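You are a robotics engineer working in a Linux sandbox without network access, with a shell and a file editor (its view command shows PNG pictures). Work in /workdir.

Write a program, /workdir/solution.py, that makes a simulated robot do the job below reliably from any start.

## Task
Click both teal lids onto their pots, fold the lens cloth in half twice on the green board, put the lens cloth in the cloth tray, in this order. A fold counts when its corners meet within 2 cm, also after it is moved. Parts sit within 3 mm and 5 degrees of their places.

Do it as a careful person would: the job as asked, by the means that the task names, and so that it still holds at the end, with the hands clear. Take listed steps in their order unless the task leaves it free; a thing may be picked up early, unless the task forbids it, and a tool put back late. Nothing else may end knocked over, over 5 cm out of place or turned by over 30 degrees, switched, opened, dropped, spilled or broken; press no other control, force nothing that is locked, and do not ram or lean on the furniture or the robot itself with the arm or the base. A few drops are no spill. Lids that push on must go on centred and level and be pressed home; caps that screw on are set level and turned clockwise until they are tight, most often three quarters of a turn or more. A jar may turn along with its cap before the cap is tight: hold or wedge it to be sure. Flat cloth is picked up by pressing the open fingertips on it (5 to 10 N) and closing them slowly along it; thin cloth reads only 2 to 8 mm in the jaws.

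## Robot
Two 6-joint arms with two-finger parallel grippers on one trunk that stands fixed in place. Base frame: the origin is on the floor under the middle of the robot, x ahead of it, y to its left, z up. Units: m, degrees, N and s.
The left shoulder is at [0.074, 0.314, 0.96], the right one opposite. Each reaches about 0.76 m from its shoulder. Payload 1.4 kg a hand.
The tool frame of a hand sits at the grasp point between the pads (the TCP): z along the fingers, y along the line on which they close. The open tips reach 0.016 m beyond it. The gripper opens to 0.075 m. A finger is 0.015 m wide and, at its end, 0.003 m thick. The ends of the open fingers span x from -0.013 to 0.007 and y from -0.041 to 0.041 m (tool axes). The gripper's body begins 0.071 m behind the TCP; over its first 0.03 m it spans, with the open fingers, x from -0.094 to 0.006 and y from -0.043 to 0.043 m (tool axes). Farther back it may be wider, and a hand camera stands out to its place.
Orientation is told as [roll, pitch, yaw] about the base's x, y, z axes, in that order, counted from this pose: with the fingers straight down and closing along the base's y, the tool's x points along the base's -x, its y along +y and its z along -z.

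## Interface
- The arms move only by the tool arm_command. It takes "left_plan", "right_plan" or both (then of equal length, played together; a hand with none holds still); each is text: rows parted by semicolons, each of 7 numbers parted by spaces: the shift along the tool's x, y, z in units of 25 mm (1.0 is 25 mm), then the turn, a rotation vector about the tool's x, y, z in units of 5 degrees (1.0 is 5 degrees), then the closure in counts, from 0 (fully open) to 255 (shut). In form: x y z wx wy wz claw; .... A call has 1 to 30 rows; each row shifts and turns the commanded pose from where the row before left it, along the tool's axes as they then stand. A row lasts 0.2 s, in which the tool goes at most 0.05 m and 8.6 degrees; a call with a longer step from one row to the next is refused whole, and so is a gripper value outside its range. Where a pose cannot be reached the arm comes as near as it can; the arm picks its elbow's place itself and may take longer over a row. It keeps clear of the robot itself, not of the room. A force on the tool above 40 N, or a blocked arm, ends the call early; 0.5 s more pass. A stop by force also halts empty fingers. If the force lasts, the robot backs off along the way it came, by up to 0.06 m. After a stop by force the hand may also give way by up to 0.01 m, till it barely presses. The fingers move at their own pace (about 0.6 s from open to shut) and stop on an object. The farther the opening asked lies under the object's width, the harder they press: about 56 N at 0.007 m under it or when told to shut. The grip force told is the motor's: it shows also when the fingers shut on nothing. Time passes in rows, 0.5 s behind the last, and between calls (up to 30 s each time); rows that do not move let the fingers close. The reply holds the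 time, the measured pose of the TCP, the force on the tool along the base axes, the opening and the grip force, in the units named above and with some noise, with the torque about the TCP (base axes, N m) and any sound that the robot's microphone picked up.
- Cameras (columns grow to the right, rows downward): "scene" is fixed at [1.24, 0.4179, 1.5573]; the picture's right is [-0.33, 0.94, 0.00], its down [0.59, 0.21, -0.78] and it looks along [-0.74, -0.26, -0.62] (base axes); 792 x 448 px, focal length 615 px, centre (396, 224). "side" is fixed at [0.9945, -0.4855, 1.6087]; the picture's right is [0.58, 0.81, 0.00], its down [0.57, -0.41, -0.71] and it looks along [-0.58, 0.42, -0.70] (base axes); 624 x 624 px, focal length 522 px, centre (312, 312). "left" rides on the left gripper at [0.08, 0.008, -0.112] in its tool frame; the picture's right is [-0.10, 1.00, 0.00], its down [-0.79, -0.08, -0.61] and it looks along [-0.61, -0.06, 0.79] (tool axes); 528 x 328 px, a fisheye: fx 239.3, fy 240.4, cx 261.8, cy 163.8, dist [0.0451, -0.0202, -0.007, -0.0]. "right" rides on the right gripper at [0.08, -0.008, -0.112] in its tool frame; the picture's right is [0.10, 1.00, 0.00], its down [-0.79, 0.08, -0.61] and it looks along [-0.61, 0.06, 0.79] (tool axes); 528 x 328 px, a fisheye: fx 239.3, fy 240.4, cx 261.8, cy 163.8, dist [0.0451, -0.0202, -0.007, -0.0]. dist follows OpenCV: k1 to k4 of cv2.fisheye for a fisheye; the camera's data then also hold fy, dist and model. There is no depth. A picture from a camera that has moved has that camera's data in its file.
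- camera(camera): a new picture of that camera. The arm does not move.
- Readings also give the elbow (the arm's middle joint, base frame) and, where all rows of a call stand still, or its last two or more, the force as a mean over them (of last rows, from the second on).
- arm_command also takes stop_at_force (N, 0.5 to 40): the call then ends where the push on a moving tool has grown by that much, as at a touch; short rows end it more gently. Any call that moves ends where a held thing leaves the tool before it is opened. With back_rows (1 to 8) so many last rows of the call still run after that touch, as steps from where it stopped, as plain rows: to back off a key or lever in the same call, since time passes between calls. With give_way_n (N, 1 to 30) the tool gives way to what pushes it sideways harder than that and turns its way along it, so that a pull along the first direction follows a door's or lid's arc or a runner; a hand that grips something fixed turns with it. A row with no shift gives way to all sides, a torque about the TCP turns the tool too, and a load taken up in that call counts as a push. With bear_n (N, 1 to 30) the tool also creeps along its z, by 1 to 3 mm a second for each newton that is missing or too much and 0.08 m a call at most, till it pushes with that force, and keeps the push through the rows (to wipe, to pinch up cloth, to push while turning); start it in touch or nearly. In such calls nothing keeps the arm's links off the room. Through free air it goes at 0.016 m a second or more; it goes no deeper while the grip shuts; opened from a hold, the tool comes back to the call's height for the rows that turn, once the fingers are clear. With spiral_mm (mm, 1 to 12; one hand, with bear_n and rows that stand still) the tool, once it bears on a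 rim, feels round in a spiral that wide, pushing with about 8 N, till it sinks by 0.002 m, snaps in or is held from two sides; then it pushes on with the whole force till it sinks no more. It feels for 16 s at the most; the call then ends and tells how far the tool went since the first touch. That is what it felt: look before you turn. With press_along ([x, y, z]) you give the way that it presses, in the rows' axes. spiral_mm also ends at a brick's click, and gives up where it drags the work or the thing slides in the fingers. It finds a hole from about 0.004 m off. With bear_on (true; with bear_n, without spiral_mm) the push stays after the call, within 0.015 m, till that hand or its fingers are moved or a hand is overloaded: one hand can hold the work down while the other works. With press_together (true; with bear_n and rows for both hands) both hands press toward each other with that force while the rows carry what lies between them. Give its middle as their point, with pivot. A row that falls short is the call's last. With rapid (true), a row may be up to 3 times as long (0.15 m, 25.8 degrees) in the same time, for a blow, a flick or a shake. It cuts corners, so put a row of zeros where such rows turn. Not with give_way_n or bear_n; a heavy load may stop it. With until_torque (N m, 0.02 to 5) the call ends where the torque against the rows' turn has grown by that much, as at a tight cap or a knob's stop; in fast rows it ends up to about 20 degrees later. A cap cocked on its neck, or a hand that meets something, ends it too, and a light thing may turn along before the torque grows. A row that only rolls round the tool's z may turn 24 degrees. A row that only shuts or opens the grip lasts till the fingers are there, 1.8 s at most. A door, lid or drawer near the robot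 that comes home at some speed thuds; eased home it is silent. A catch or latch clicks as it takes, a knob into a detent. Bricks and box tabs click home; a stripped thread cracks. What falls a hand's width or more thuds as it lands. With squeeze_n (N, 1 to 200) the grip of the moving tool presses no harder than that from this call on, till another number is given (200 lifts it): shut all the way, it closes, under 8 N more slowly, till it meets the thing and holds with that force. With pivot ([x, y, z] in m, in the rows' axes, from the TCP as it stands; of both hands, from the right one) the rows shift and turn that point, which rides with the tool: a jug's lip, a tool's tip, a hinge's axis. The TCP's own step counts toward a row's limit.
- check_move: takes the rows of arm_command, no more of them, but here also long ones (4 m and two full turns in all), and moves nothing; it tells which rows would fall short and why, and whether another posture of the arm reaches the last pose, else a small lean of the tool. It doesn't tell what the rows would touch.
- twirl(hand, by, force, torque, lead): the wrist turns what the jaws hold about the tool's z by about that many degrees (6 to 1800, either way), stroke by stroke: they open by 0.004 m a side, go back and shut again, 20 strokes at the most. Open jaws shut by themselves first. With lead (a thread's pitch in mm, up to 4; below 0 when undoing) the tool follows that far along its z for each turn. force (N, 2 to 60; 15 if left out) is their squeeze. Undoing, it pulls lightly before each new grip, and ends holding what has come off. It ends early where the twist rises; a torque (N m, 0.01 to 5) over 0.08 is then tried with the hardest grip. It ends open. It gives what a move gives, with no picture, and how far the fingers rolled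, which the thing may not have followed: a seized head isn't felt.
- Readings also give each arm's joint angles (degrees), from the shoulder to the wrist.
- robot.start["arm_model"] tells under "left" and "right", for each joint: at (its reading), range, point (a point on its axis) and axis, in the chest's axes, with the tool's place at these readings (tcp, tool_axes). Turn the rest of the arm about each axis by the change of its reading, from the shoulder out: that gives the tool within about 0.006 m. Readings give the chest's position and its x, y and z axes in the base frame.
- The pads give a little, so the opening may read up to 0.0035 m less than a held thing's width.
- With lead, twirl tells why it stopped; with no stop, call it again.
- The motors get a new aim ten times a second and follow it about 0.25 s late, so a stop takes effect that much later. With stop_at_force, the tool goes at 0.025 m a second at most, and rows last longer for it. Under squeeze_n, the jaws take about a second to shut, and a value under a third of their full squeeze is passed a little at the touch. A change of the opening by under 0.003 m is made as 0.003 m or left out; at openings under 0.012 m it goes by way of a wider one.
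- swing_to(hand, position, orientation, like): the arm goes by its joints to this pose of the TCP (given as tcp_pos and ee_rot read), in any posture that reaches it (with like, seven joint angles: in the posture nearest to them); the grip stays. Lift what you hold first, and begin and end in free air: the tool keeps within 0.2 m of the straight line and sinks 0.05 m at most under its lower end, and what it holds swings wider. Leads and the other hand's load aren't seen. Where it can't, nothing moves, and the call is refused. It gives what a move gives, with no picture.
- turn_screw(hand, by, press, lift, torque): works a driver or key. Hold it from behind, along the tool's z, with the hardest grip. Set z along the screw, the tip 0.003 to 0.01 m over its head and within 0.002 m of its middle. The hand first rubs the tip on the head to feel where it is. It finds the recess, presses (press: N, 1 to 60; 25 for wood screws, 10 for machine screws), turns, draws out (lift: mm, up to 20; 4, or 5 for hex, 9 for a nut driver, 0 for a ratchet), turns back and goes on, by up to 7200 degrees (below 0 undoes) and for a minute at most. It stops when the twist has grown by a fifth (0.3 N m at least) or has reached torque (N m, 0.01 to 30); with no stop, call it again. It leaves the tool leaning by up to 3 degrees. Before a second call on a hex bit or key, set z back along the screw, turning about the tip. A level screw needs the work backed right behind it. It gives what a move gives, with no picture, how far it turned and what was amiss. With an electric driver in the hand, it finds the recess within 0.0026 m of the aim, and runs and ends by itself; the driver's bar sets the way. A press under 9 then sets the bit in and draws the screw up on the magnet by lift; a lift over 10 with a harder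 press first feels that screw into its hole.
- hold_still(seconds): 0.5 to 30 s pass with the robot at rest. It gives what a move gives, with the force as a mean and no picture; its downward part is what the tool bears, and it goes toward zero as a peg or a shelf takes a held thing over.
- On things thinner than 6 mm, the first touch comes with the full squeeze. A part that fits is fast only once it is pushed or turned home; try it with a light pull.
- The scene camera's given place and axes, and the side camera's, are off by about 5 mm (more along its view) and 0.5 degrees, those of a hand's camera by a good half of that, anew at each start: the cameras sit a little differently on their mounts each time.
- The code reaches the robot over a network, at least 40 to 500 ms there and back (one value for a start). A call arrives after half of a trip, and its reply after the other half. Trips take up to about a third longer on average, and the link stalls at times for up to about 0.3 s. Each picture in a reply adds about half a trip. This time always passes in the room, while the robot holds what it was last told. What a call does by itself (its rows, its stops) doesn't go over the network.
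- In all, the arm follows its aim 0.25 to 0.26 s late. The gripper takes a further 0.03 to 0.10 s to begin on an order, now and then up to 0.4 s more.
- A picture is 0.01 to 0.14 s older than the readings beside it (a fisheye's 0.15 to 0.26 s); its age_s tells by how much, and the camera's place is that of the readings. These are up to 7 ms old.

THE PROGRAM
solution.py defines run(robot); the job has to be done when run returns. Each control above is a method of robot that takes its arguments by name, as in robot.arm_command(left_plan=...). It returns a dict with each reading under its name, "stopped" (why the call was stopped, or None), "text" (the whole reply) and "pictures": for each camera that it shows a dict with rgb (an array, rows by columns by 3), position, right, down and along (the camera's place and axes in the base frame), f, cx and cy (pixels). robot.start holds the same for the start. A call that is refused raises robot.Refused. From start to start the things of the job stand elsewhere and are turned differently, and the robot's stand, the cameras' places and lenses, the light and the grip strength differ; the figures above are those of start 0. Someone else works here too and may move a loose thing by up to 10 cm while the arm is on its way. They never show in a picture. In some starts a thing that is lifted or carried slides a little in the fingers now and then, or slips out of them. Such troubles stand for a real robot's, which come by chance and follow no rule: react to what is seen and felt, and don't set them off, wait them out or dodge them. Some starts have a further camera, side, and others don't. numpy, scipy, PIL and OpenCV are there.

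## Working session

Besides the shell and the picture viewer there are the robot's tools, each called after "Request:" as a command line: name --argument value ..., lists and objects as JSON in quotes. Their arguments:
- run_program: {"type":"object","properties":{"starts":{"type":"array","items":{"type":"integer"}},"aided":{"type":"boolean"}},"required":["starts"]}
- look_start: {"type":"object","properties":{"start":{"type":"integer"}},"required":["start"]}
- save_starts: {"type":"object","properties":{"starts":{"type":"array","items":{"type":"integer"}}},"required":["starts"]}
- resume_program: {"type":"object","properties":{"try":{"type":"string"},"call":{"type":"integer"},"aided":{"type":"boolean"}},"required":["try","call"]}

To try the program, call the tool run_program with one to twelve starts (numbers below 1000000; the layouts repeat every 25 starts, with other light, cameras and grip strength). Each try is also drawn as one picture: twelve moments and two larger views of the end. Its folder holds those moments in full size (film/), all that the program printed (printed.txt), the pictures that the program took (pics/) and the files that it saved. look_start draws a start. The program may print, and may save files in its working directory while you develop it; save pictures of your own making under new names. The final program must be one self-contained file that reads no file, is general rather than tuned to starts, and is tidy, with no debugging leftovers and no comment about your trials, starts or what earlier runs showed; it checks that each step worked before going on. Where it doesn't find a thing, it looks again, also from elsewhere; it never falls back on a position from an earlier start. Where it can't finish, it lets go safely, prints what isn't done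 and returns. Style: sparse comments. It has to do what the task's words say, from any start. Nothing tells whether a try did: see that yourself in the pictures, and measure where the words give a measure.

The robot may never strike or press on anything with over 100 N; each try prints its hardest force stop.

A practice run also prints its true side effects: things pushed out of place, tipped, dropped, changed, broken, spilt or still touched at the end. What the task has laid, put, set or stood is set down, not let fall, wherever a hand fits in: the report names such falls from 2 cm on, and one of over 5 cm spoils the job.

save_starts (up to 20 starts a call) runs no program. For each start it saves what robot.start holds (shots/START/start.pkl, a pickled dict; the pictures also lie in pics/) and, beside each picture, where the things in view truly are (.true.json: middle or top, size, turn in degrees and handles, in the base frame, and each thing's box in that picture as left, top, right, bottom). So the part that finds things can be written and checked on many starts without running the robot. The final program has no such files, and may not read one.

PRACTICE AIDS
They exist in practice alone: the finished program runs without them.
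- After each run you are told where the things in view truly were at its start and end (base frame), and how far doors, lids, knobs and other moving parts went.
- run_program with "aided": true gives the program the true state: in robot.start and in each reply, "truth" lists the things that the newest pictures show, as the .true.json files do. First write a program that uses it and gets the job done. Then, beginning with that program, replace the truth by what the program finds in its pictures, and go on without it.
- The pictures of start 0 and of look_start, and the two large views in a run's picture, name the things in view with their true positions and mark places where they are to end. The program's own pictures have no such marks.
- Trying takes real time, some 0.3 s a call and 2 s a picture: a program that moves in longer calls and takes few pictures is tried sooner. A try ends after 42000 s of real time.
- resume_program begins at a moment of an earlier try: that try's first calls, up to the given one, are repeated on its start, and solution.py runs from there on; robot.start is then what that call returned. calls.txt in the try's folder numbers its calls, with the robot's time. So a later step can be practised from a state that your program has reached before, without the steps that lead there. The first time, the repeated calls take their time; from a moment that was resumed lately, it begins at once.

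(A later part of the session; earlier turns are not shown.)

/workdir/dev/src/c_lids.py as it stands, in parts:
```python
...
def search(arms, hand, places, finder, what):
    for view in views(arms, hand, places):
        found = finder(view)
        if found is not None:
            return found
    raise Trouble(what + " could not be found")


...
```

Request:
run_program --starts '[0,2,3,4,11,15,16,17,18,19,21,24]' --aided true

```text
start 0: the program ran to its end; ended at 740 s after 473 calls; force stops 0; side effects: none; picture: runs/176_start0/film.png
truly, at the start (base frame, m): lens pad holder middle [0.554, 0.279, 0.774], turned -89.0 degrees; teal lid middle [0.434, 0.369, 0.756], turned -79.0 degrees; teal lid middle [0.454, 0.281, 0.756], turned -73.0 degrees; lens cloth middle [0.469, -0.308, 0.77], its own corners [[0.567, -0.278, 0.751], [0.519, -0.367, 0.751], [0.489, -0.356, 0.781], [0.36, -0.224, 0.751]], 30% lying open; green board top [0.494, -0.007, 0.762], turned -92.0 degrees; cloth tray top [0.45, 0.581, 0.754], turned -89.0 degrees; green board middle [0.494, -0.007, 0.756], turned -92.0 degrees; cloth tray middle [0.45, 0.581, 0.76], turned -89.0 degrees
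truly, at the end (base frame, m): lens pad holder middle [0.551, 0.279, 0.774], turned -89.0 degrees; teal lid middle [0.552, 0.239, 0.797], turned -97.0 degrees; teal lid middle [0.551, 0.319, 0.797], turned -69.0 degrees; lens cloth middle [0.454, 0.61, 0.759], its own corners [[0.535, 0.551, 0.756], [0.512, 0.523, 0.769], [0.538, 0.535, 0.755], [0.534, 0.552, 0.77]], 26% lying open; green board top [0.494, -0.008, 0.762], turned -92.0 degrees; cloth tray top [0.45, 0.581, 0.754], turned -89.0 degrees; antistatic bag middle [0.38, -0.56, 0.761], turned -100.0 degrees; cloth tray middle [0.45, 0.581, 0.76], turned -89.0 degrees; grey instrument box middle [0.215, -0.725, 0.845], turned -86.0 degrees; antistatic bag middle [0.55, -0.535, 0.77], turned -78.0 degrees; stubby power driver middle [0.493, -0.675, 0.772], turned -28.0 degrees; capacitor middle [0.664, -0.379, 0.77], turned -82.0 degrees; relay middle [0.649, -0.296, 0.765], turned -82.0 degrees; terminal block middle [0.657, -0.338, 0.76], turned -82.0 degrees
Beginning the cloth anew: again.

start 2: the program ran to its end; ended at 453 s after 292 calls; force stops 0; side effects: none; picture: runs/176_start2/film.png
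truly, at the start (base frame, m): lens pad holder middle [0.572, 0.31, 0.774], turned 7.0 degrees; teal lid middle [0.448, 0.355, 0.756], turned -97.0 degrees; teal lid middle [0.429, 0.282, 0.756], turned -96.0 degrees; lens cloth middle [0.476, -0.309, 0.769], its own corners [[0.568, -0.243, 0.757], [0.55, -0.348, 0.751], [0.53, -0.355, 0.769], [0.346, -0.274, 0.753]], 29% lying open; green board top [0.541, 0.052, 0.762], turned -89.0 degrees; cloth tray top [0.47, 0.565, 0.754], turned -73.0 degrees; cloth tray middle [0.47, 0.565, 0.76], turned -73.0 degrees; green board middle [0.541, 0.052, 0.756], turned -89.0 degrees
truly, at the end (base frame, m): lens pad holder middle [0.572, 0.31, 0.774], turned 7.0 degrees; teal lid middle [0.611, 0.315, 0.797], turned -119.0 degrees; teal lid middle [0.532, 0.305, 0.797], turned -62.0 degrees; lens cloth middle [0.443, 0.156, 0.765], its own corners [[0.525, 0.085, 0.771], [0.526, 0.089, 0.769], [0.52, 0.092, 0.763], [0.522, 0.093, 0.763]], 27% lying open; green board top [0.541, 0.051, 0.762], turned -88.0 degrees; cloth tray top [0.47, 0.565, 0.754], turned -73.0 degrees; antistatic bag middle [0.38, -0.56, 0.761], turned -100.0 degrees; cloth tray middle [0.47, 0.565, 0.76], turned -73.0 degrees; grey instrument box middle [0.215, -0.725, 0.845], turned -86.0 degrees; antistatic bag middle [0.55, -0.535, 0.77], turned -78.0 degrees; stubby power driver middle [0.493, -0.675, 0.772], turned -28.0 degrees; capacitor middle [0.664, -0.379, 0.77], turned -82.0 degrees; relay middle [0.649, -0.296, 0.765], turned -82.0 degrees
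Beginning the cloth anew: again.

start 3: the program ran to its end; ended at 852 s after 502 calls; force stops 0; side effects: none; picture: runs/176_start3/film.png
truly, at the start (base frame, m): lens pad holder middle [0.497, 0.203, 0.774], turned -100.0 degrees; teal lid middle [0.386, 0.254, 0.756], turned -82.0 degrees; teal lid middle [0.368, 0.176, 0.756], turned -77.0 degrees; lens cloth middle [0.407, -0.404, 0.773], its own corners [[0.504, -0.349, 0.755], [0.487, -0.452, 0.751], [0.443, -0.432, 0.76], [0.308, -0.344, 0.751]], 25% lying open; green board top [0.461, -0.084, 0.762], turned -91.0 degrees; cloth tray top [0.391, 0.478, 0.754], turned -93.0 degrees; cloth tray middle [0.391, 0.478, 0.76], turned -93.0 degrees; green board middle [0.461, -0.084, 0.756], turned -91.0 degrees; memory chip middle [0.604, 0.594, 0.757], turned -90.0 degrees; microchip middle [0.604, 0.646, 0.757], turned -90.0 degrees
truly, at the end (base frame, m): lens pad holder middle [0.495, 0.204, 0.774], turned -100.0 degrees; teal lid middle [0.502, 0.244, 0.797], turned -83.0 degrees; teal lid middle [0.487, 0.165, 0.797], turned -58.0 degrees; lens cloth middle [0.393, 0.027, 0.765], its own corners [[0.47, -0.044, 0.765], [0.471, -0.034, 0.777], [0.467, -0.037, 0.769], [0.468, -0.041, 0.772]], 26% lying open; green board top [0.461, -0.084, 0.762], turned -91.0 degrees; cloth tray top [0.391, 0.478, 0.754], turned -93.0 degrees; cloth tray middle [0.391, 0.478, 0.76], turned -93.0 degrees; antistatic bag middle [0.33, -0.66, 0.761], turned -100.0 degrees; antistatic bag middle [0.5, -0.635, 0.77], turned -78.0 degrees; relay middle [0.599, -0.396, 0.765], turned -82.0 degrees; capacitor middle [0.614, -0.479, 0.77], turned -82.0 degrees; open parts tray middle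 [0.625, -0.435, 0.767], turned -82.0 degrees; relay middle [0.635, -0.391, 0.765], turned -82.0 degrees; green board middle [0.461, -0.084, 0.756], turned -91.0 degrees; terminal block middle [0.639, -0.433, 0.76], turned -82.0 degrees; capacitor middle [0.647, -0.474, 0.77], turned -82.0 degrees
Beginning the cloth anew: the first fold is uneven.
Beginning the cloth anew: again.

start 4: the program ran to its end; ended at 644 s after 425 calls; force stops 0; side effects: none; picture: runs/176_start4/film.png
truly, at the start (base frame, m): lens pad holder middle [0.509, 0.213, 0.774], turned 112.0 degrees; teal lid middle [0.382, 0.276, 0.756], turned -100.0 degrees; teal lid middle [0.393, 0.153, 0.756], turned -74.0 degrees; lens cloth middle [0.418, -0.41, 0.772], its own corners [[0.516, -0.393, 0.751], [0.463, -0.47, 0.752], [0.437, -0.455, 0.792], [0.312, -0.302, 0.751]], 30% lying open; green board top [0.468, -0.102, 0.762], turned -84.0 degrees; cloth tray top [0.385, 0.45, 0.754], turned -92.0 degrees; cloth tray middle [0.385, 0.45, 0.76], turned -92.0 degrees; green board middle [0.468, -0.102, 0.756], turned -84.0 degrees; memory chip middle [0.604, 0.594, 0.757], turned -90.0 degrees; microchip middle [0.604, 0.646, 0.757], turned -90.0 degrees
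truly, at the end (base frame, m): lens pad holder middle [0.507, 0.214, 0.774], turned 112.0 degrees; teal lid middle [0.492, 0.251, 0.797], turned -93.0 degrees; teal lid middle [0.522, 0.177, 0.797], turned -66.0 degrees; lens cloth middle [0.4, 0.001, 0.765], its own corners [[0.482, -0.064, 0.763], [0.487, -0.049, 0.769], [0.487, -0.057, 0.771], [0.482, -0.069, 0.771]], 27% lying open; green board top [0.468, -0.102, 0.762], turned -84.0 degrees; cloth tray top [0.385, 0.45, 0.754], turned -92.0 degrees; cloth tray middle [0.385, 0.45, 0.76], turned -92.0 degrees; antistatic bag middle [0.33, -0.66, 0.761], turned -100.0 degrees; relay middle [0.599, -0.396, 0.765], turned -82.0 degrees; antistatic bag middle [0.5, -0.635, 0.77], turned -78.0 degrees; terminal block middle [0.607, -0.438, 0.76], turned -82.0 degrees; capacitor middle [0.614, -0.479, 0.77], turned -82.0 degrees; open parts tray middle [0.625, -0.435, 0.767], turned -82.0 degrees; relay middle [0.635, -0.391, 0.765], turned -82.0 degrees; green board middle [0.468, -0.102, 0.756], turned -84.0 degrees; terminal block middle [0.639, -0.433, 0.76], turned -82.0 degrees
Beginning the cloth anew: the cloth would not be pinched up.
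Beginning the cloth anew: again.

start 11: the program ran to its end; ended at 586 s after 334 calls; force stops 0; side effects: none; picture: runs/176_start11/film.png
truly, at the start (base frame, m): lens pad holder middle [0.573, 0.148, 0.774], turned 27.0 degrees; teal lid middle [0.443, 0.152, 0.756], turned -73.0 degrees; teal lid middle [0.45, 0.078, 0.756], turned -90.0 degrees; lens cloth middle [0.47, -0.491, 0.769], its own corners [[0.58, -0.481, 0.757], [0.509, -0.554, 0.751], [0.493, -0.543, 0.776], [0.395, -0.391, 0.751]], 27% lying open; green board top [0.504, -0.162, 0.762], turned -93.0 degrees; cloth tray top [0.48, 0.358, 0.754], turned -96.0 degrees; cloth tray middle [0.48, 0.358, 0.76], turned -96.0 degrees; green board middle [0.504, -0.162, 0.756], turned -93.0 degrees; memory chip middle [0.654, 0.494, 0.757], turned -90.0 degrees; microchip middle [0.654, 0.546, 0.757], turned -90.0 degrees
truly, at the end (base frame, m): lens pad holder middle [0.572, 0.149, 0.774], turned 28.0 degrees; teal lid middle [0.607, 0.168, 0.797], turned -65.0 degrees; teal lid middle [0.536, 0.13, 0.797], turned -80.0 degrees; lens cloth middle [0.462, -0.052, 0.778], its own corners [[0.529, -0.114, 0.77], [0.453, 0.04, 0.779], [0.523, -0.135, 0.763], [0.472, -0.043, 0.763]], 19% lying open; green board top [0.503, -0.165, 0.762], turned -92.0 degrees; cloth tray top [0.48, 0.358, 0.754], turned -96.0 degrees; cloth tray middle [0.48, 0.358, 0.76], turned -96.0 degrees; green board middle [0.503, -0.165, 0.756], turned -92.0 degrees; antistatic bag middle [0.38, -0.76, 0.761], turned -100.0 degrees; relay middle [0.649, -0.496, 0.765], turned -82.0 degrees
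Beginning the cloth anew: the second fold is uneven.

start 15: the program ran to its end; ended at 773 s after 495 calls; force stops 0; side effects: none; picture: runs/176_start15/film.png
truly, at the start (base frame, m): lens pad holder middle [0.625, 0.175, 0.774], turned -124.0 degrees; teal lid middle [0.493, 0.21, 0.756], turned -78.0 degrees; teal lid middle [0.496, 0.124, 0.756], turned -116.0 degrees; lens cloth middle [0.484, -0.417, 0.768], its own corners [[0.585, -0.372, 0.754], [0.545, -0.48, 0.751], [0.49, -0.46, 0.78], [0.359, -0.347, 0.751]], 31% lying open; green board top [0.561, -0.125, 0.762], turned -90.0 degrees; cloth tray top [0.52, 0.414, 0.754], turned -92.0 degrees; cloth tray middle [0.52, 0.414, 0.76], turned -92.0 degrees; green board middle [0.561, -0.125, 0.756], turned -90.0 degrees
truly, at the end (base frame, m): lens pad holder middle [0.623, 0.176, 0.774], turned -124.0 degrees; teal lid middle [0.645, 0.209, 0.797], turned -79.0 degrees; teal lid middle [0.6, 0.143, 0.797], turned -111.0 degrees; lens cloth middle [0.528, 0.425, 0.757], its own corners [[0.592, 0.345, 0.755], [0.594, 0.346, 0.755], [0.597, 0.345, 0.755], [0.589, 0.356, 0.776]], 27% lying open; green board top [0.561, -0.126, 0.762], turned -90.0 degrees; cloth tray top [0.52, 0.414, 0.754], turned -92.0 degrees; cloth tray middle [0.52, 0.414, 0.76], turned -92.0 degrees; antistatic bag middle [0.43, -0.71, 0.761], turned -100.0 degrees
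Beginning the cloth anew: again.

start 16: the program ran to its end; ended at 636 s after 415 calls; force stops 0; side effects: none; picture: runs/176_start16/film.png
truly, at the start (base frame, m): lens pad holder middle [0.506, 0.173, 0.774], turned 57.0 degrees; teal lid middle [0.371, 0.213, 0.756], turned -93.0 degrees; teal lid middle [0.397, 0.137, 0.756], turned -98.0 degrees; lens cloth middle [0.422, -0.41, 0.771], its own corners [[0.513, -0.365, 0.751], [0.475, -0.455, 0.752], [0.446, -0.436, 0.781], [0.31, -0.323, 0.751]], 28% lying open; green board top [0.469, -0.115, 0.762], turned -89.0 degrees; cloth tray top [0.413, 0.415, 0.754], turned -79.0 degrees; green board middle [0.469, -0.115, 0.756], turned -89.0 degrees; cloth tray middle [0.413, 0.415, 0.76], turned -79.0 degrees; memory chip middle [0.604, 0.544, 0.757], turned -90.0 degrees
truly, at the end (base frame, m): lens pad holder middle [0.505, 0.173, 0.774], turned 59.0 degrees; teal lid middle [0.484, 0.139, 0.797], turned -92.0 degrees; teal lid middle [0.526, 0.208, 0.797], turned -83.0 degrees; lens cloth middle [0.413, -0.078, 0.764], its own corners [[0.473, 0.085, 0.759], [0.488, -0.228, 0.763], [0.483, -0.239, 0.764], [0.496, 0.071, 0.762]], 52% lying open; green board top [0.469, -0.115, 0.762], turned -89.0 degrees; cloth tray top [0.413, 0.415, 0.754], turned -79.0 degrees; cloth tray middle [0.413, 0.415, 0.76], turned -79.0 degrees; antistatic bag middle [0.33, -0.71, 0.761], turned -100.0 degrees; relay middle [0.599, -0.446, 0.765], turned -82.0 degrees; terminal block middle [0.607, -0.488, 0.76], turned -82.0 degrees; green board middle [0.469, -0.115, 0.756], turned -89.0 degrees; memory chip middle [0.604, 0.544, 0.757], turned -90.0 degrees; antistatic bag middle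 [0.5, -0.685, 0.77], turned -78.0 degrees; capacitor middle [0.614, -0.529, 0.77], turned -82.0 degrees; relay middle [0.635, -0.441, 0.765], turned -82.0 degrees; open parts tray middle [0.625, -0.485, 0.767], turned -82.0 degrees
Beginning the cloth anew: again.
Beginning the cloth anew: the fingers did not get under the cloth.

start 17: the program ran to its end; ended at 647 s after 373 calls; force stops 0; side effects: none; picture: runs/176_start17/film.png
truly, at the start (base frame, m): lens pad holder middle [0.617, 0.142, 0.774], turned 6.0 degrees; teal lid middle [0.499, 0.18, 0.756], turned -89.0 degrees; teal lid middle [0.469, 0.089, 0.756], turned -84.0 degrees; lens cloth middle [0.556, -0.477, 0.769], its own corners [[0.655, -0.427, 0.755], [0.643, -0.528, 0.751], [0.567, -0.592, 0.78], [0.479, -0.406, 0.751]], 30% lying open; green board top [0.567, -0.198, 0.762], turned -96.0 degrees; cloth tray top [0.539, 0.358, 0.754], turned -86.0 degrees; cloth tray middle [0.539, 0.358, 0.76], turned -86.0 degrees; green board middle [0.567, -0.198, 0.756], turned -96.0 degrees
truly, at the end (base frame, m): lens pad holder middle [0.616, 0.143, 0.774], turned 6.0 degrees; teal lid middle [0.655, 0.147, 0.797], turned -90.0 degrees; teal lid middle [0.576, 0.139, 0.797], turned -66.0 degrees; lens cloth middle [0.467, -0.08, 0.765], its own corners [[0.548, -0.153, 0.771], [0.543, -0.15, 0.777], [0.539, -0.148, 0.763], [0.539, -0.147, 0.767]], 26% lying open; green board top [0.567, -0.198, 0.762], turned -96.0 degrees; cloth tray top [0.539, 0.358, 0.754], turned -86.0 degrees; cloth tray middle [0.539, 0.358, 0.76], turned -86.0 degrees; green board middle [0.567, -0.198, 0.756], turned -96.0 degrees
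Beginning the cloth anew: no corner came out.
Beginning the cloth anew: again.

start 18: the program ran to its end; ended at 589 s after 374 calls; force stops 0; side effects: none; picture: runs/176_start18/film.png
truly, at the start (base frame, m): lens pad holder middle [0.531, 0.255, 0.774], turned -88.0 degrees; teal lid middle [0.419, 0.338, 0.756], turned -89.0 degrees; teal lid middle [0.438, 0.245, 0.756], turned -96.0 degrees; lens cloth middle [0.494, -0.306, 0.77], its own corners [[0.599, -0.253, 0.761], [0.561, -0.355, 0.753], [0.506, -0.339, 0.78], [0.42, -0.227, 0.751]], 26% lying open; green board top [0.501, -0.021, 0.762], turned -93.0 degrees; cloth tray top [0.491, 0.513, 0.754], turned -87.0 degrees; green board middle [0.501, -0.021, 0.756], turned -93.0 degrees; cloth tray middle [0.491, 0.513, 0.76], turned -87.0 degrees
truly, at the end (base frame, m): lens pad holder middle [0.53, 0.255, 0.774], turned -88.0 degrees; teal lid middle [0.529, 0.295, 0.797], turned -96.0 degrees; teal lid middle [0.532, 0.215, 0.797], turned -23.0 degrees; lens cloth middle [0.354, 0.009, 0.768], its own corners [[0.329, -0.109, 0.764], [0.503, -0.052, 0.763], [0.285, 0.043, 0.705], [0.443, 0.081, 0.763]], 41% lying open; green board top [0.501, -0.021, 0.762], turned -93.0 degrees; cloth tray top [0.491, 0.513, 0.754], turned -87.0 degrees; antistatic bag middle [0.38, -0.61, 0.761], turned -100.0 degrees; cloth tray middle [0.491, 0.513, 0.76], turned -87.0 degrees; antistatic bag middle [0.55, -0.585, 0.77], turned -78.0 degrees; grey instrument box middle [0.215, -0.775, 0.845], turned -86.0 degrees; relay middle [0.649, -0.346, 0.765], turned -82.0 degrees; terminal block middle [0.657, -0.388, 0.76], turned -82.0 degrees; stubby power driver middle [0.493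, -0.725, 0.772], turned -28.0 degrees; capacitor middle [0.664, -0.429, 0.77], turned -82.0 degrees
Beginning the cloth anew: again.
Beginning the cloth anew: the cloth did not spread flat.

start 19: the program ran to its end; ended at 659 s after 410 calls; force stops 0; side effects: none; picture: runs/176_start19/film.png
truly, at the start (base frame, m): lens pad holder middle [0.496, 0.174, 0.774], turned -95.0 degrees; teal lid middle [0.415, 0.212, 0.756], turned -89.0 degrees; teal lid middle [0.392, 0.139, 0.756], turned -104.0 degrees; lens cloth middle [0.41, -0.452, 0.769], its own corners [[0.499, -0.392, 0.759], [0.487, -0.495, 0.751], [0.446, -0.485, 0.782], [0.296, -0.39, 0.751]], 29% lying open; green board top [0.461, -0.132, 0.762], turned -94.0 degrees; cloth tray top [0.413, 0.402, 0.754], turned -80.0 degrees; green board middle [0.461, -0.132, 0.756], turned -94.0 degrees; cloth tray middle [0.413, 0.402, 0.76], turned -80.0 degrees; memory chip middle [0.604, 0.544, 0.757], turned -90.0 degrees; microchip middle [0.604, 0.596, 0.757], turned -90.0 degrees; chip tray middle [0.62, 0.57, 0.753], turned -90.0 degrees
truly, at the end (base frame, m): lens pad holder middle [0.493, 0.176, 0.774], turned -96.0 degrees; teal lid middle [0.497, 0.215, 0.797], turned -87.0 degrees; teal lid middle [0.489, 0.136, 0.797], turned -96.0 degrees; lens cloth middle [0.41, -0.097, 0.764], its own corners [[0.498, 0.048, 0.769], [0.46, -0.255, 0.778], [0.471, -0.257, 0.763], [0.497, 0.05, 0.768]], 51% lying open; green board top [0.461, -0.132, 0.762], turned -94.0 degrees; cloth tray top [0.413, 0.402, 0.754], turned -80.0 degrees; cloth tray middle [0.413, 0.402, 0.76], turned -80.0 degrees; antistatic bag middle [0.33, -0.71, 0.761], turned -100.0 degrees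; relay middle [0.599, -0.446, 0.765], turned -82.0 degrees; green board middle [0.461, -0.132, 0.756], turned -94.0 degrees; terminal block middle [0.607, -0.488, 0.76], turned -82.0 degrees; memory chip middle [0.604, 0.544, 0.757], turned -90.0 degrees; antistatic bag middle [0.5, -0.685, 0.77], turned -78.0 degrees; capacitor middle [0.614, -0.529, 0.77], turned -82.0 degrees; open parts tray middle [0.625, -0.485, 0.767], turned -82.0 degrees; relay middle [0.635, -0.441, 0.765], turned -82.0 degrees
Beginning the cloth anew: no corner came out.
Beginning the cloth anew: the cloth did not spread flat.
Beginning the cloth anew: the fingers did not get under the cloth.

start 21: the program ran to its end; ended at 505 s after 321 calls; force stops 0; side effects: none; picture: runs/176_start21/film.png
truly, at the start (base frame, m): lens pad holder middle [0.592, 0.104, 0.774], turned -84.0 degrees; teal lid middle [0.48, 0.151, 0.756], turned -83.0 degrees; teal lid middle [0.494, 0.071, 0.756], turned -98.0 degrees; lens cloth middle [0.509, -0.508, 0.771], its own corners [[0.616, -0.493, 0.759], [0.571, -0.564, 0.751], [0.506, -0.561, 0.781], [0.426, -0.425, 0.751]], 29% lying open; green board top [0.546, -0.179, 0.762], turned -93.0 degrees; cloth tray top [0.546, 0.337, 0.754], turned -92.0 degrees; cloth tray middle [0.546, 0.337, 0.76], turned -92.0 degrees; green board middle [0.546, -0.179, 0.756], turned -93.0 degrees
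truly, at the end (base frame, m): lens pad holder middle [0.592, 0.109, 0.774], turned -86.0 degrees; teal lid middle [0.589, 0.149, 0.797], turned -80.0 degrees; teal lid middle [0.595, 0.07, 0.797], turned -96.0 degrees; lens cloth middle [0.48, -0.062, 0.765], its own corners [[0.556, -0.137, 0.766], [0.555, -0.126, 0.77], [0.554, -0.142, 0.763], [0.557, -0.136, 0.765]], 25% lying open; green board top [0.546, -0.179, 0.762], turned -93.0 degrees; cloth tray top [0.546, 0.337, 0.754], turned -92.0 degrees; cloth tray middle [0.546, 0.337, 0.76], turned -92.0 degrees; green board middle [0.546, -0.179, 0.756], turned -93.0 degrees
Beginning the cloth anew: again.

start 24: the program ran to its end; ended at 668 s after 445 calls; force stops 0; side effects: none; picture: runs/176_start24/film.png
truly, at the start (base frame, m): lens pad holder middle [0.57, 0.094, 0.774], turned 37.0 degrees; teal lid middle [0.449, 0.153, 0.756], turned -80.0 degrees; teal lid middle [0.442, 0.064, 0.756], turned -69.0 degrees; lens cloth middle [0.465, -0.514, 0.769], its own corners [[0.581, -0.49, 0.755], [0.527, -0.573, 0.752], [0.473, -0.557, 0.779], [0.388, -0.417, 0.751]], 30% lying open; green board top [0.526, -0.183, 0.762], turned -90.0 degrees; cloth tray top [0.461, 0.348, 0.754], turned -83.0 degrees; cloth tray middle [0.461, 0.348, 0.76], turned -83.0 degrees; green board middle [0.526, -0.183, 0.756], turned -90.0 degrees; memory chip middle [0.654, 0.494, 0.757], turned -90.0 degrees; microchip middle [0.654, 0.546, 0.757], turned -90.0 degrees
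truly, at the end (base frame, m): lens pad holder middle [0.568, 0.095, 0.774], turned 37.0 degrees; teal lid middle [0.536, 0.07, 0.797], turned -85.0 degrees; teal lid middle [0.6, 0.119, 0.797], turned -57.0 degrees; lens cloth middle [0.398, -0.16, 0.77], its own corners [[0.547, -0.222, 0.769], [0.38, -0.302, 0.771], [0.326, -0.03, 0.751], [0.288, -0.111, 0.731]], 36% lying open; green board top [0.526, -0.183, 0.762], turned -90.0 degrees; cloth tray top [0.461, 0.348, 0.754], turned -83.0 degrees; cloth tray middle [0.461, 0.348, 0.76], turned -83.0 degrees; green board middle [0.526, -0.183, 0.756], turned -90.0 degrees
Beginning the cloth anew: the second fold is uneven.
Beginning the cloth anew: the cloth did not spread flat.
```

```bash
cd /workdir/dev; python3 st.py - 176
```

```text
   0 lids@72 pTmp s387 F^p s261 Fpp s287 l l H4[195] Q12[246] X[251]again| pTp s387 F^p s272 Fpp s272 l l H32[376] Q33[427] TT38[472]| t t736
   2 lids@108 ppTmp s392 F^p s261 Fpp s285 l l H3[231] Q12[283] X[288]again| t t446
   3 lids@162 pTp s369 F^mp s313 Fmpmp s340 l l l l H229[287] X[294]the first fold is unev| mpTp s391 F^p s268 Fpp s282 l l H27[441] Q16[493] X[498]again| t t844
   4 lids@108 pTp s377 F^p s243 Fmpmm X[221]would not be pinched u| pTp s386 F^p s268 Fpmmp s282 l l H19[370] Q21[416] X[421]again| t t638
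  11 lids@181 mpTp s349 F^p s225 Fmpp s270 l l l H6[270] Q189[325] X[330]the second fold is une| t t577
  15 lids@92 pTp s384 F^p s260 Fpp s278 l l H7[194] Q22[246] X[251]again| pTp s383 F^mp s263 Fpp s264 l l H31[393] Q26[448] TT25[494]| t t768
  16 lids@87 pTp s390 F^p s268 Fpp s284 l l H4[191] Q32[243] X[248]again| pTp s387 F^mp s250 Fpp s288 l l H22[387] X[411]the fingers did not ge| t t629
  17 lids@142 pTTT X[144]no corner came out| pTpp s373 F^p s262 Fmpp s279 l l H16[302] Q15[354] X[369]again| t t637
  18 lids@84 pTmp s388 F^pp s270 Fpp s286 l l H4[218] Q15[271] X[276]again| pTp s283 F^p s278 F X[368]did not spread flat| t t575
  19 lids@123 pTTT X[148]no corner came out| pTp s270 F^p s279 F X[242]did not spread flat| pTTp s386 F^p s248 Fpp s257 l l H18[382] X[406]the fingers did not ge| t t652
  21 lids@120 mpTp s361 F^p s274 Fmmpmp s263 l l H3[251] Q17[302] X[317]again| t t496
  24 lids@150 pTp s346 F^p s264 Fpp s270 l l H4[248] Q244[302] X[310]the second fold is une| mmmpTp s337 F^p s251 F X[439]did not spread flat| t t658
```

```bash
cd /workdir/dev; cat > fo.py <<'E'
import sys,glob,re
for a in sys.argv[2:]:
  for f in sorted(glob.glob(f'/workdir/runs/{a}_start*/notes.txt'),key=lambda f:int(f.split('start')[1].split('/')[0])):
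    s=f.split('start')[1].split('/')[0]; o=None
    for l in list(open(f))+['[0] t0 SLIP']:
        l=l.replace(', ',','); w=l.split(); k=w[2] if len(w)>2 else ''; g=lambda p:(re.search(p,l) or ['',''])[1]
        if k=='sides': o=[s+':'+w[0][1:-1]]; one=[str([p[0] for p in eval(w[3])]) if len(w)>3 else '']; two=[]; h=0
        elif o is None: continue
        elif k=='pinch': one.append(w[3]+w[7].replace('.0','')+('' if float(w[-1])>.0005 else 'm'))
        elif k=='hung' and not h and len(w)>6 and w[6][0]=='[': P=eval(w[6]); one.append('h'+str([P[0][2]-P[1][2],P[3][2]-P[2][2]])); h=1
        elif k=='layed': last=[g(r' (D\[.*?\])'),g(r'(wy\[.*?\])')]
        elif k=='half': one+=last+[w[0],g(r'(wx\[.*?\])'),g(r'(rag\d+)'),g(r'STAG (\S+)')]; two.append('j'+g(r'jut (\S+)'))
        elif k=='faces': two.append('w'+str(round(float(w[-1])*1e4)))
        elif k=='laid' and 'roll' in l: two.append('r'+g(r'reach (\S+)')+'/'+g(r'roll (\S+)'))
        elif k in('quarter','tray'): two+=[k[0].upper()+g(r'GAP (\d+)')+w[0],g(r'(wx\[.*?\])'),g(r'(wy\[.*?\])'),g(r'(rag\d+)'),g(r'rel(\S+)')]
        elif k=='SLIP': print(*o,*[x.replace(' ','') for x in (one if sys.argv[1]=='1' else two)]); o=None
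E
python3 fo.py 1 176; python3 fo.py 2 176
```

```text
0:165 [160,-159] l0 r0 h[1,1] D[144,146] wy[321,321] [195] wx[166,163] rag2 [[2,4,-2],[1,4,0]]
0:346 [160,-152] l0 r0 h[-5,28] D[143,159] wy[318,304] [376] wx[166,175] rag11 [[-4,20,-10],[29,14,-6]]
2:199 [160,-157] l0 r0 h[0,4] D[143,145] wy[324,324] [231] wx[158,154] rag2 [[1,-2,0],[0,3,-1]]
3:225 [158,-154] l0m r0 l0m l0 h[-171,-24] D[0,142] wy[260,350] [287] wx[210,171] rag26 [[-227,32,-6],[-13,97,9]]
3:409 [151,-149] l0 r0 h[6,5] D[143,143] wy[320,321] [441] wx[152,152] rag2 [[6,16,-21],[5,-4,-10]]
4:191 [157,-158] l0m r0 l0m l0m
4:320 [160,-158] l0 r0m r0m r0 h[2,5] D[141,147] wy[320,322] [370] wx[160,161] rag2 [[-2,2,0],[2,-6,-18]]
11:227 [157,-157] l5m r0 l5 h[38,-4] D[141,146] wy[321,307] [270] wx[143,150] rag8 [[3,-5,0],[4,-3,-4]]
15:162 [160,-159] l17.5 r0 h[-2,6] D[143,146] wy[322,324] [194] wx[160,161] rag2 [[0,-1,0],[0,-5,-6]]
15:364 [156,-153] l22.5 r0 h[7,15] D[144,145] wy[331,329] [393] wx[161,159] rag2 [[3,8,-30],[7,-2,-13]]
16:163 [157,-148] l0 r0 h[-3,0] D[144,143] wy[320,324] [191] wx[162,164] rag2 [[-1,4,0],[3,0,-3]]
16:357 [154,-158] l0 r0 h[31,2] D[159,143] wy[326,326] [387] wx[160,160] rag2 [[19,-12,-2],[-1,-6,0]]
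17:263 [155,-151] l40m r0 l40 h[3,9] D[138,140] wy[316,321] [302] wx[156,159] rag2 [[-2,4,-4],[7,1,-15]]
18:188 [160,-159] l0 r0 h[4,4] D[146,147] wy[327,329] [218] wx[159,162] rag3 [[1,-4,-1],[0,-3,-3]]
19:353 [167,-146] l0 r0 h[-4,9] D[147,138] wy[316,305] [382] wx[157,157] rag2 [[1,0,-1],[11,-1,-15]]
21:200 [154,-160] l20m r0m l20 r0m r0 h[3,-3] D[141,148] wy[316,317] [251] wx[162,164] rag3 [[1,-1,0],[3,-1,-2]]
24:216 [158,161] l20 r0 h[-1,-2] D[144,142] wy[320,243] [248] wx[157,156] rag3 [[-2,-4,-1],[0,-1,-2]]
0:165 j14 w20 r140/-25 Q12[246] wx[162,160] wy[160,160] rag1 [[-3,-1,5],[-2,2,5],[1,0,-5],[3,-1,-5]]
0:346 j9 w20 r142/-25 Q33[427] wx[164,165] wy[161,157] rag3 [[7,9,-7],[0,1,10],[9,1,-8],[-16,-12,5]] w29 T38[472] wx[167,165] wy[164,163] rag5 [[5,11,-7],[4,12,8],[8,-5,-8],[-17,-18,7]]
2:199 j7 w18 r148/-25 Q12[283] wx[157,158] wy[156,152] rag2 [[2,-5,5],[3,-1,3],[-3,2,-4],[-1,3,-4]]
3:225 j-14
3:409 j14 w20 r144/-25 Q16[493] wx[164,156] wy[157,157] rag2 [[-2,2,-2],[2,5,6],[1,-5,-6],[-1,-2,1]]
4:191
4:320 j14 w20 r133/-18 Q21[416] wx[159,166] wy[163,148] rag3 [[3,3,3],[3,10,1],[-3,-4,-6],[-3,-9,3]]
11:227 j43 w47 r179/18 Q189[325] wx[99,99] wy[181,162] rag12 [[38,-50,1],[-47,101,10],[33,-70,-6],[-24,19,-6]]
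15:162 j18 w29 r134/0 Q22[246] wx[165,167] wy[158,144] rag8 [[4,-8,7],[2,8,11],[-5,2,-9],[-2,-2,-9]]
15:364 j18 w20 r140/0 Q26[448] wx[163,167] wy[164,154] rag3 [[6,-3,-6],[-7,4,16],[-1,-2,-5],[2,2,-4]] w23 T25[494] wx[152,154] wy[159,157] rag4 [[4,-3,-5],[-4,8,16],[-1,-3,-5],[1,-2,-5]]
16:163 j10 w19 r142/-18 Q32[243] wx[162,163] wy[158,161] rag1 [[6,0,-4],[-2,13,18],[-1,-7,-8],[-3,-5,-7]]
16:357 j19 w0
17:263 j12 w20 r134/7 Q15[354] wx[156,157] wy[162,162] rag3 [[6,-3,2],[1,0,8],[-3,1,-7],[-4,2,-3]]
18:188 j19 w20 r143/-25 Q15[271] wx[159,162] wy[161,158] rag2 [[-1,-4,6],[3,7,3],[-4,-3,-7],[1,0,-2]]
19:353 j10 w4
21:200 j13 w24 r130/7 Q17[302] wx[167,161] wy[160,158] rag3 [[1,-2,0],[-1,9,4],[-1,-7,-3],[2,-1,-1]]
24:216 j14 w84 r193/18 Q244[302] wx[151,163] wy[226,158] rag18 [[12,-104,10],[22,139,-11],[-76,-70,1],[41,34,1]]
```

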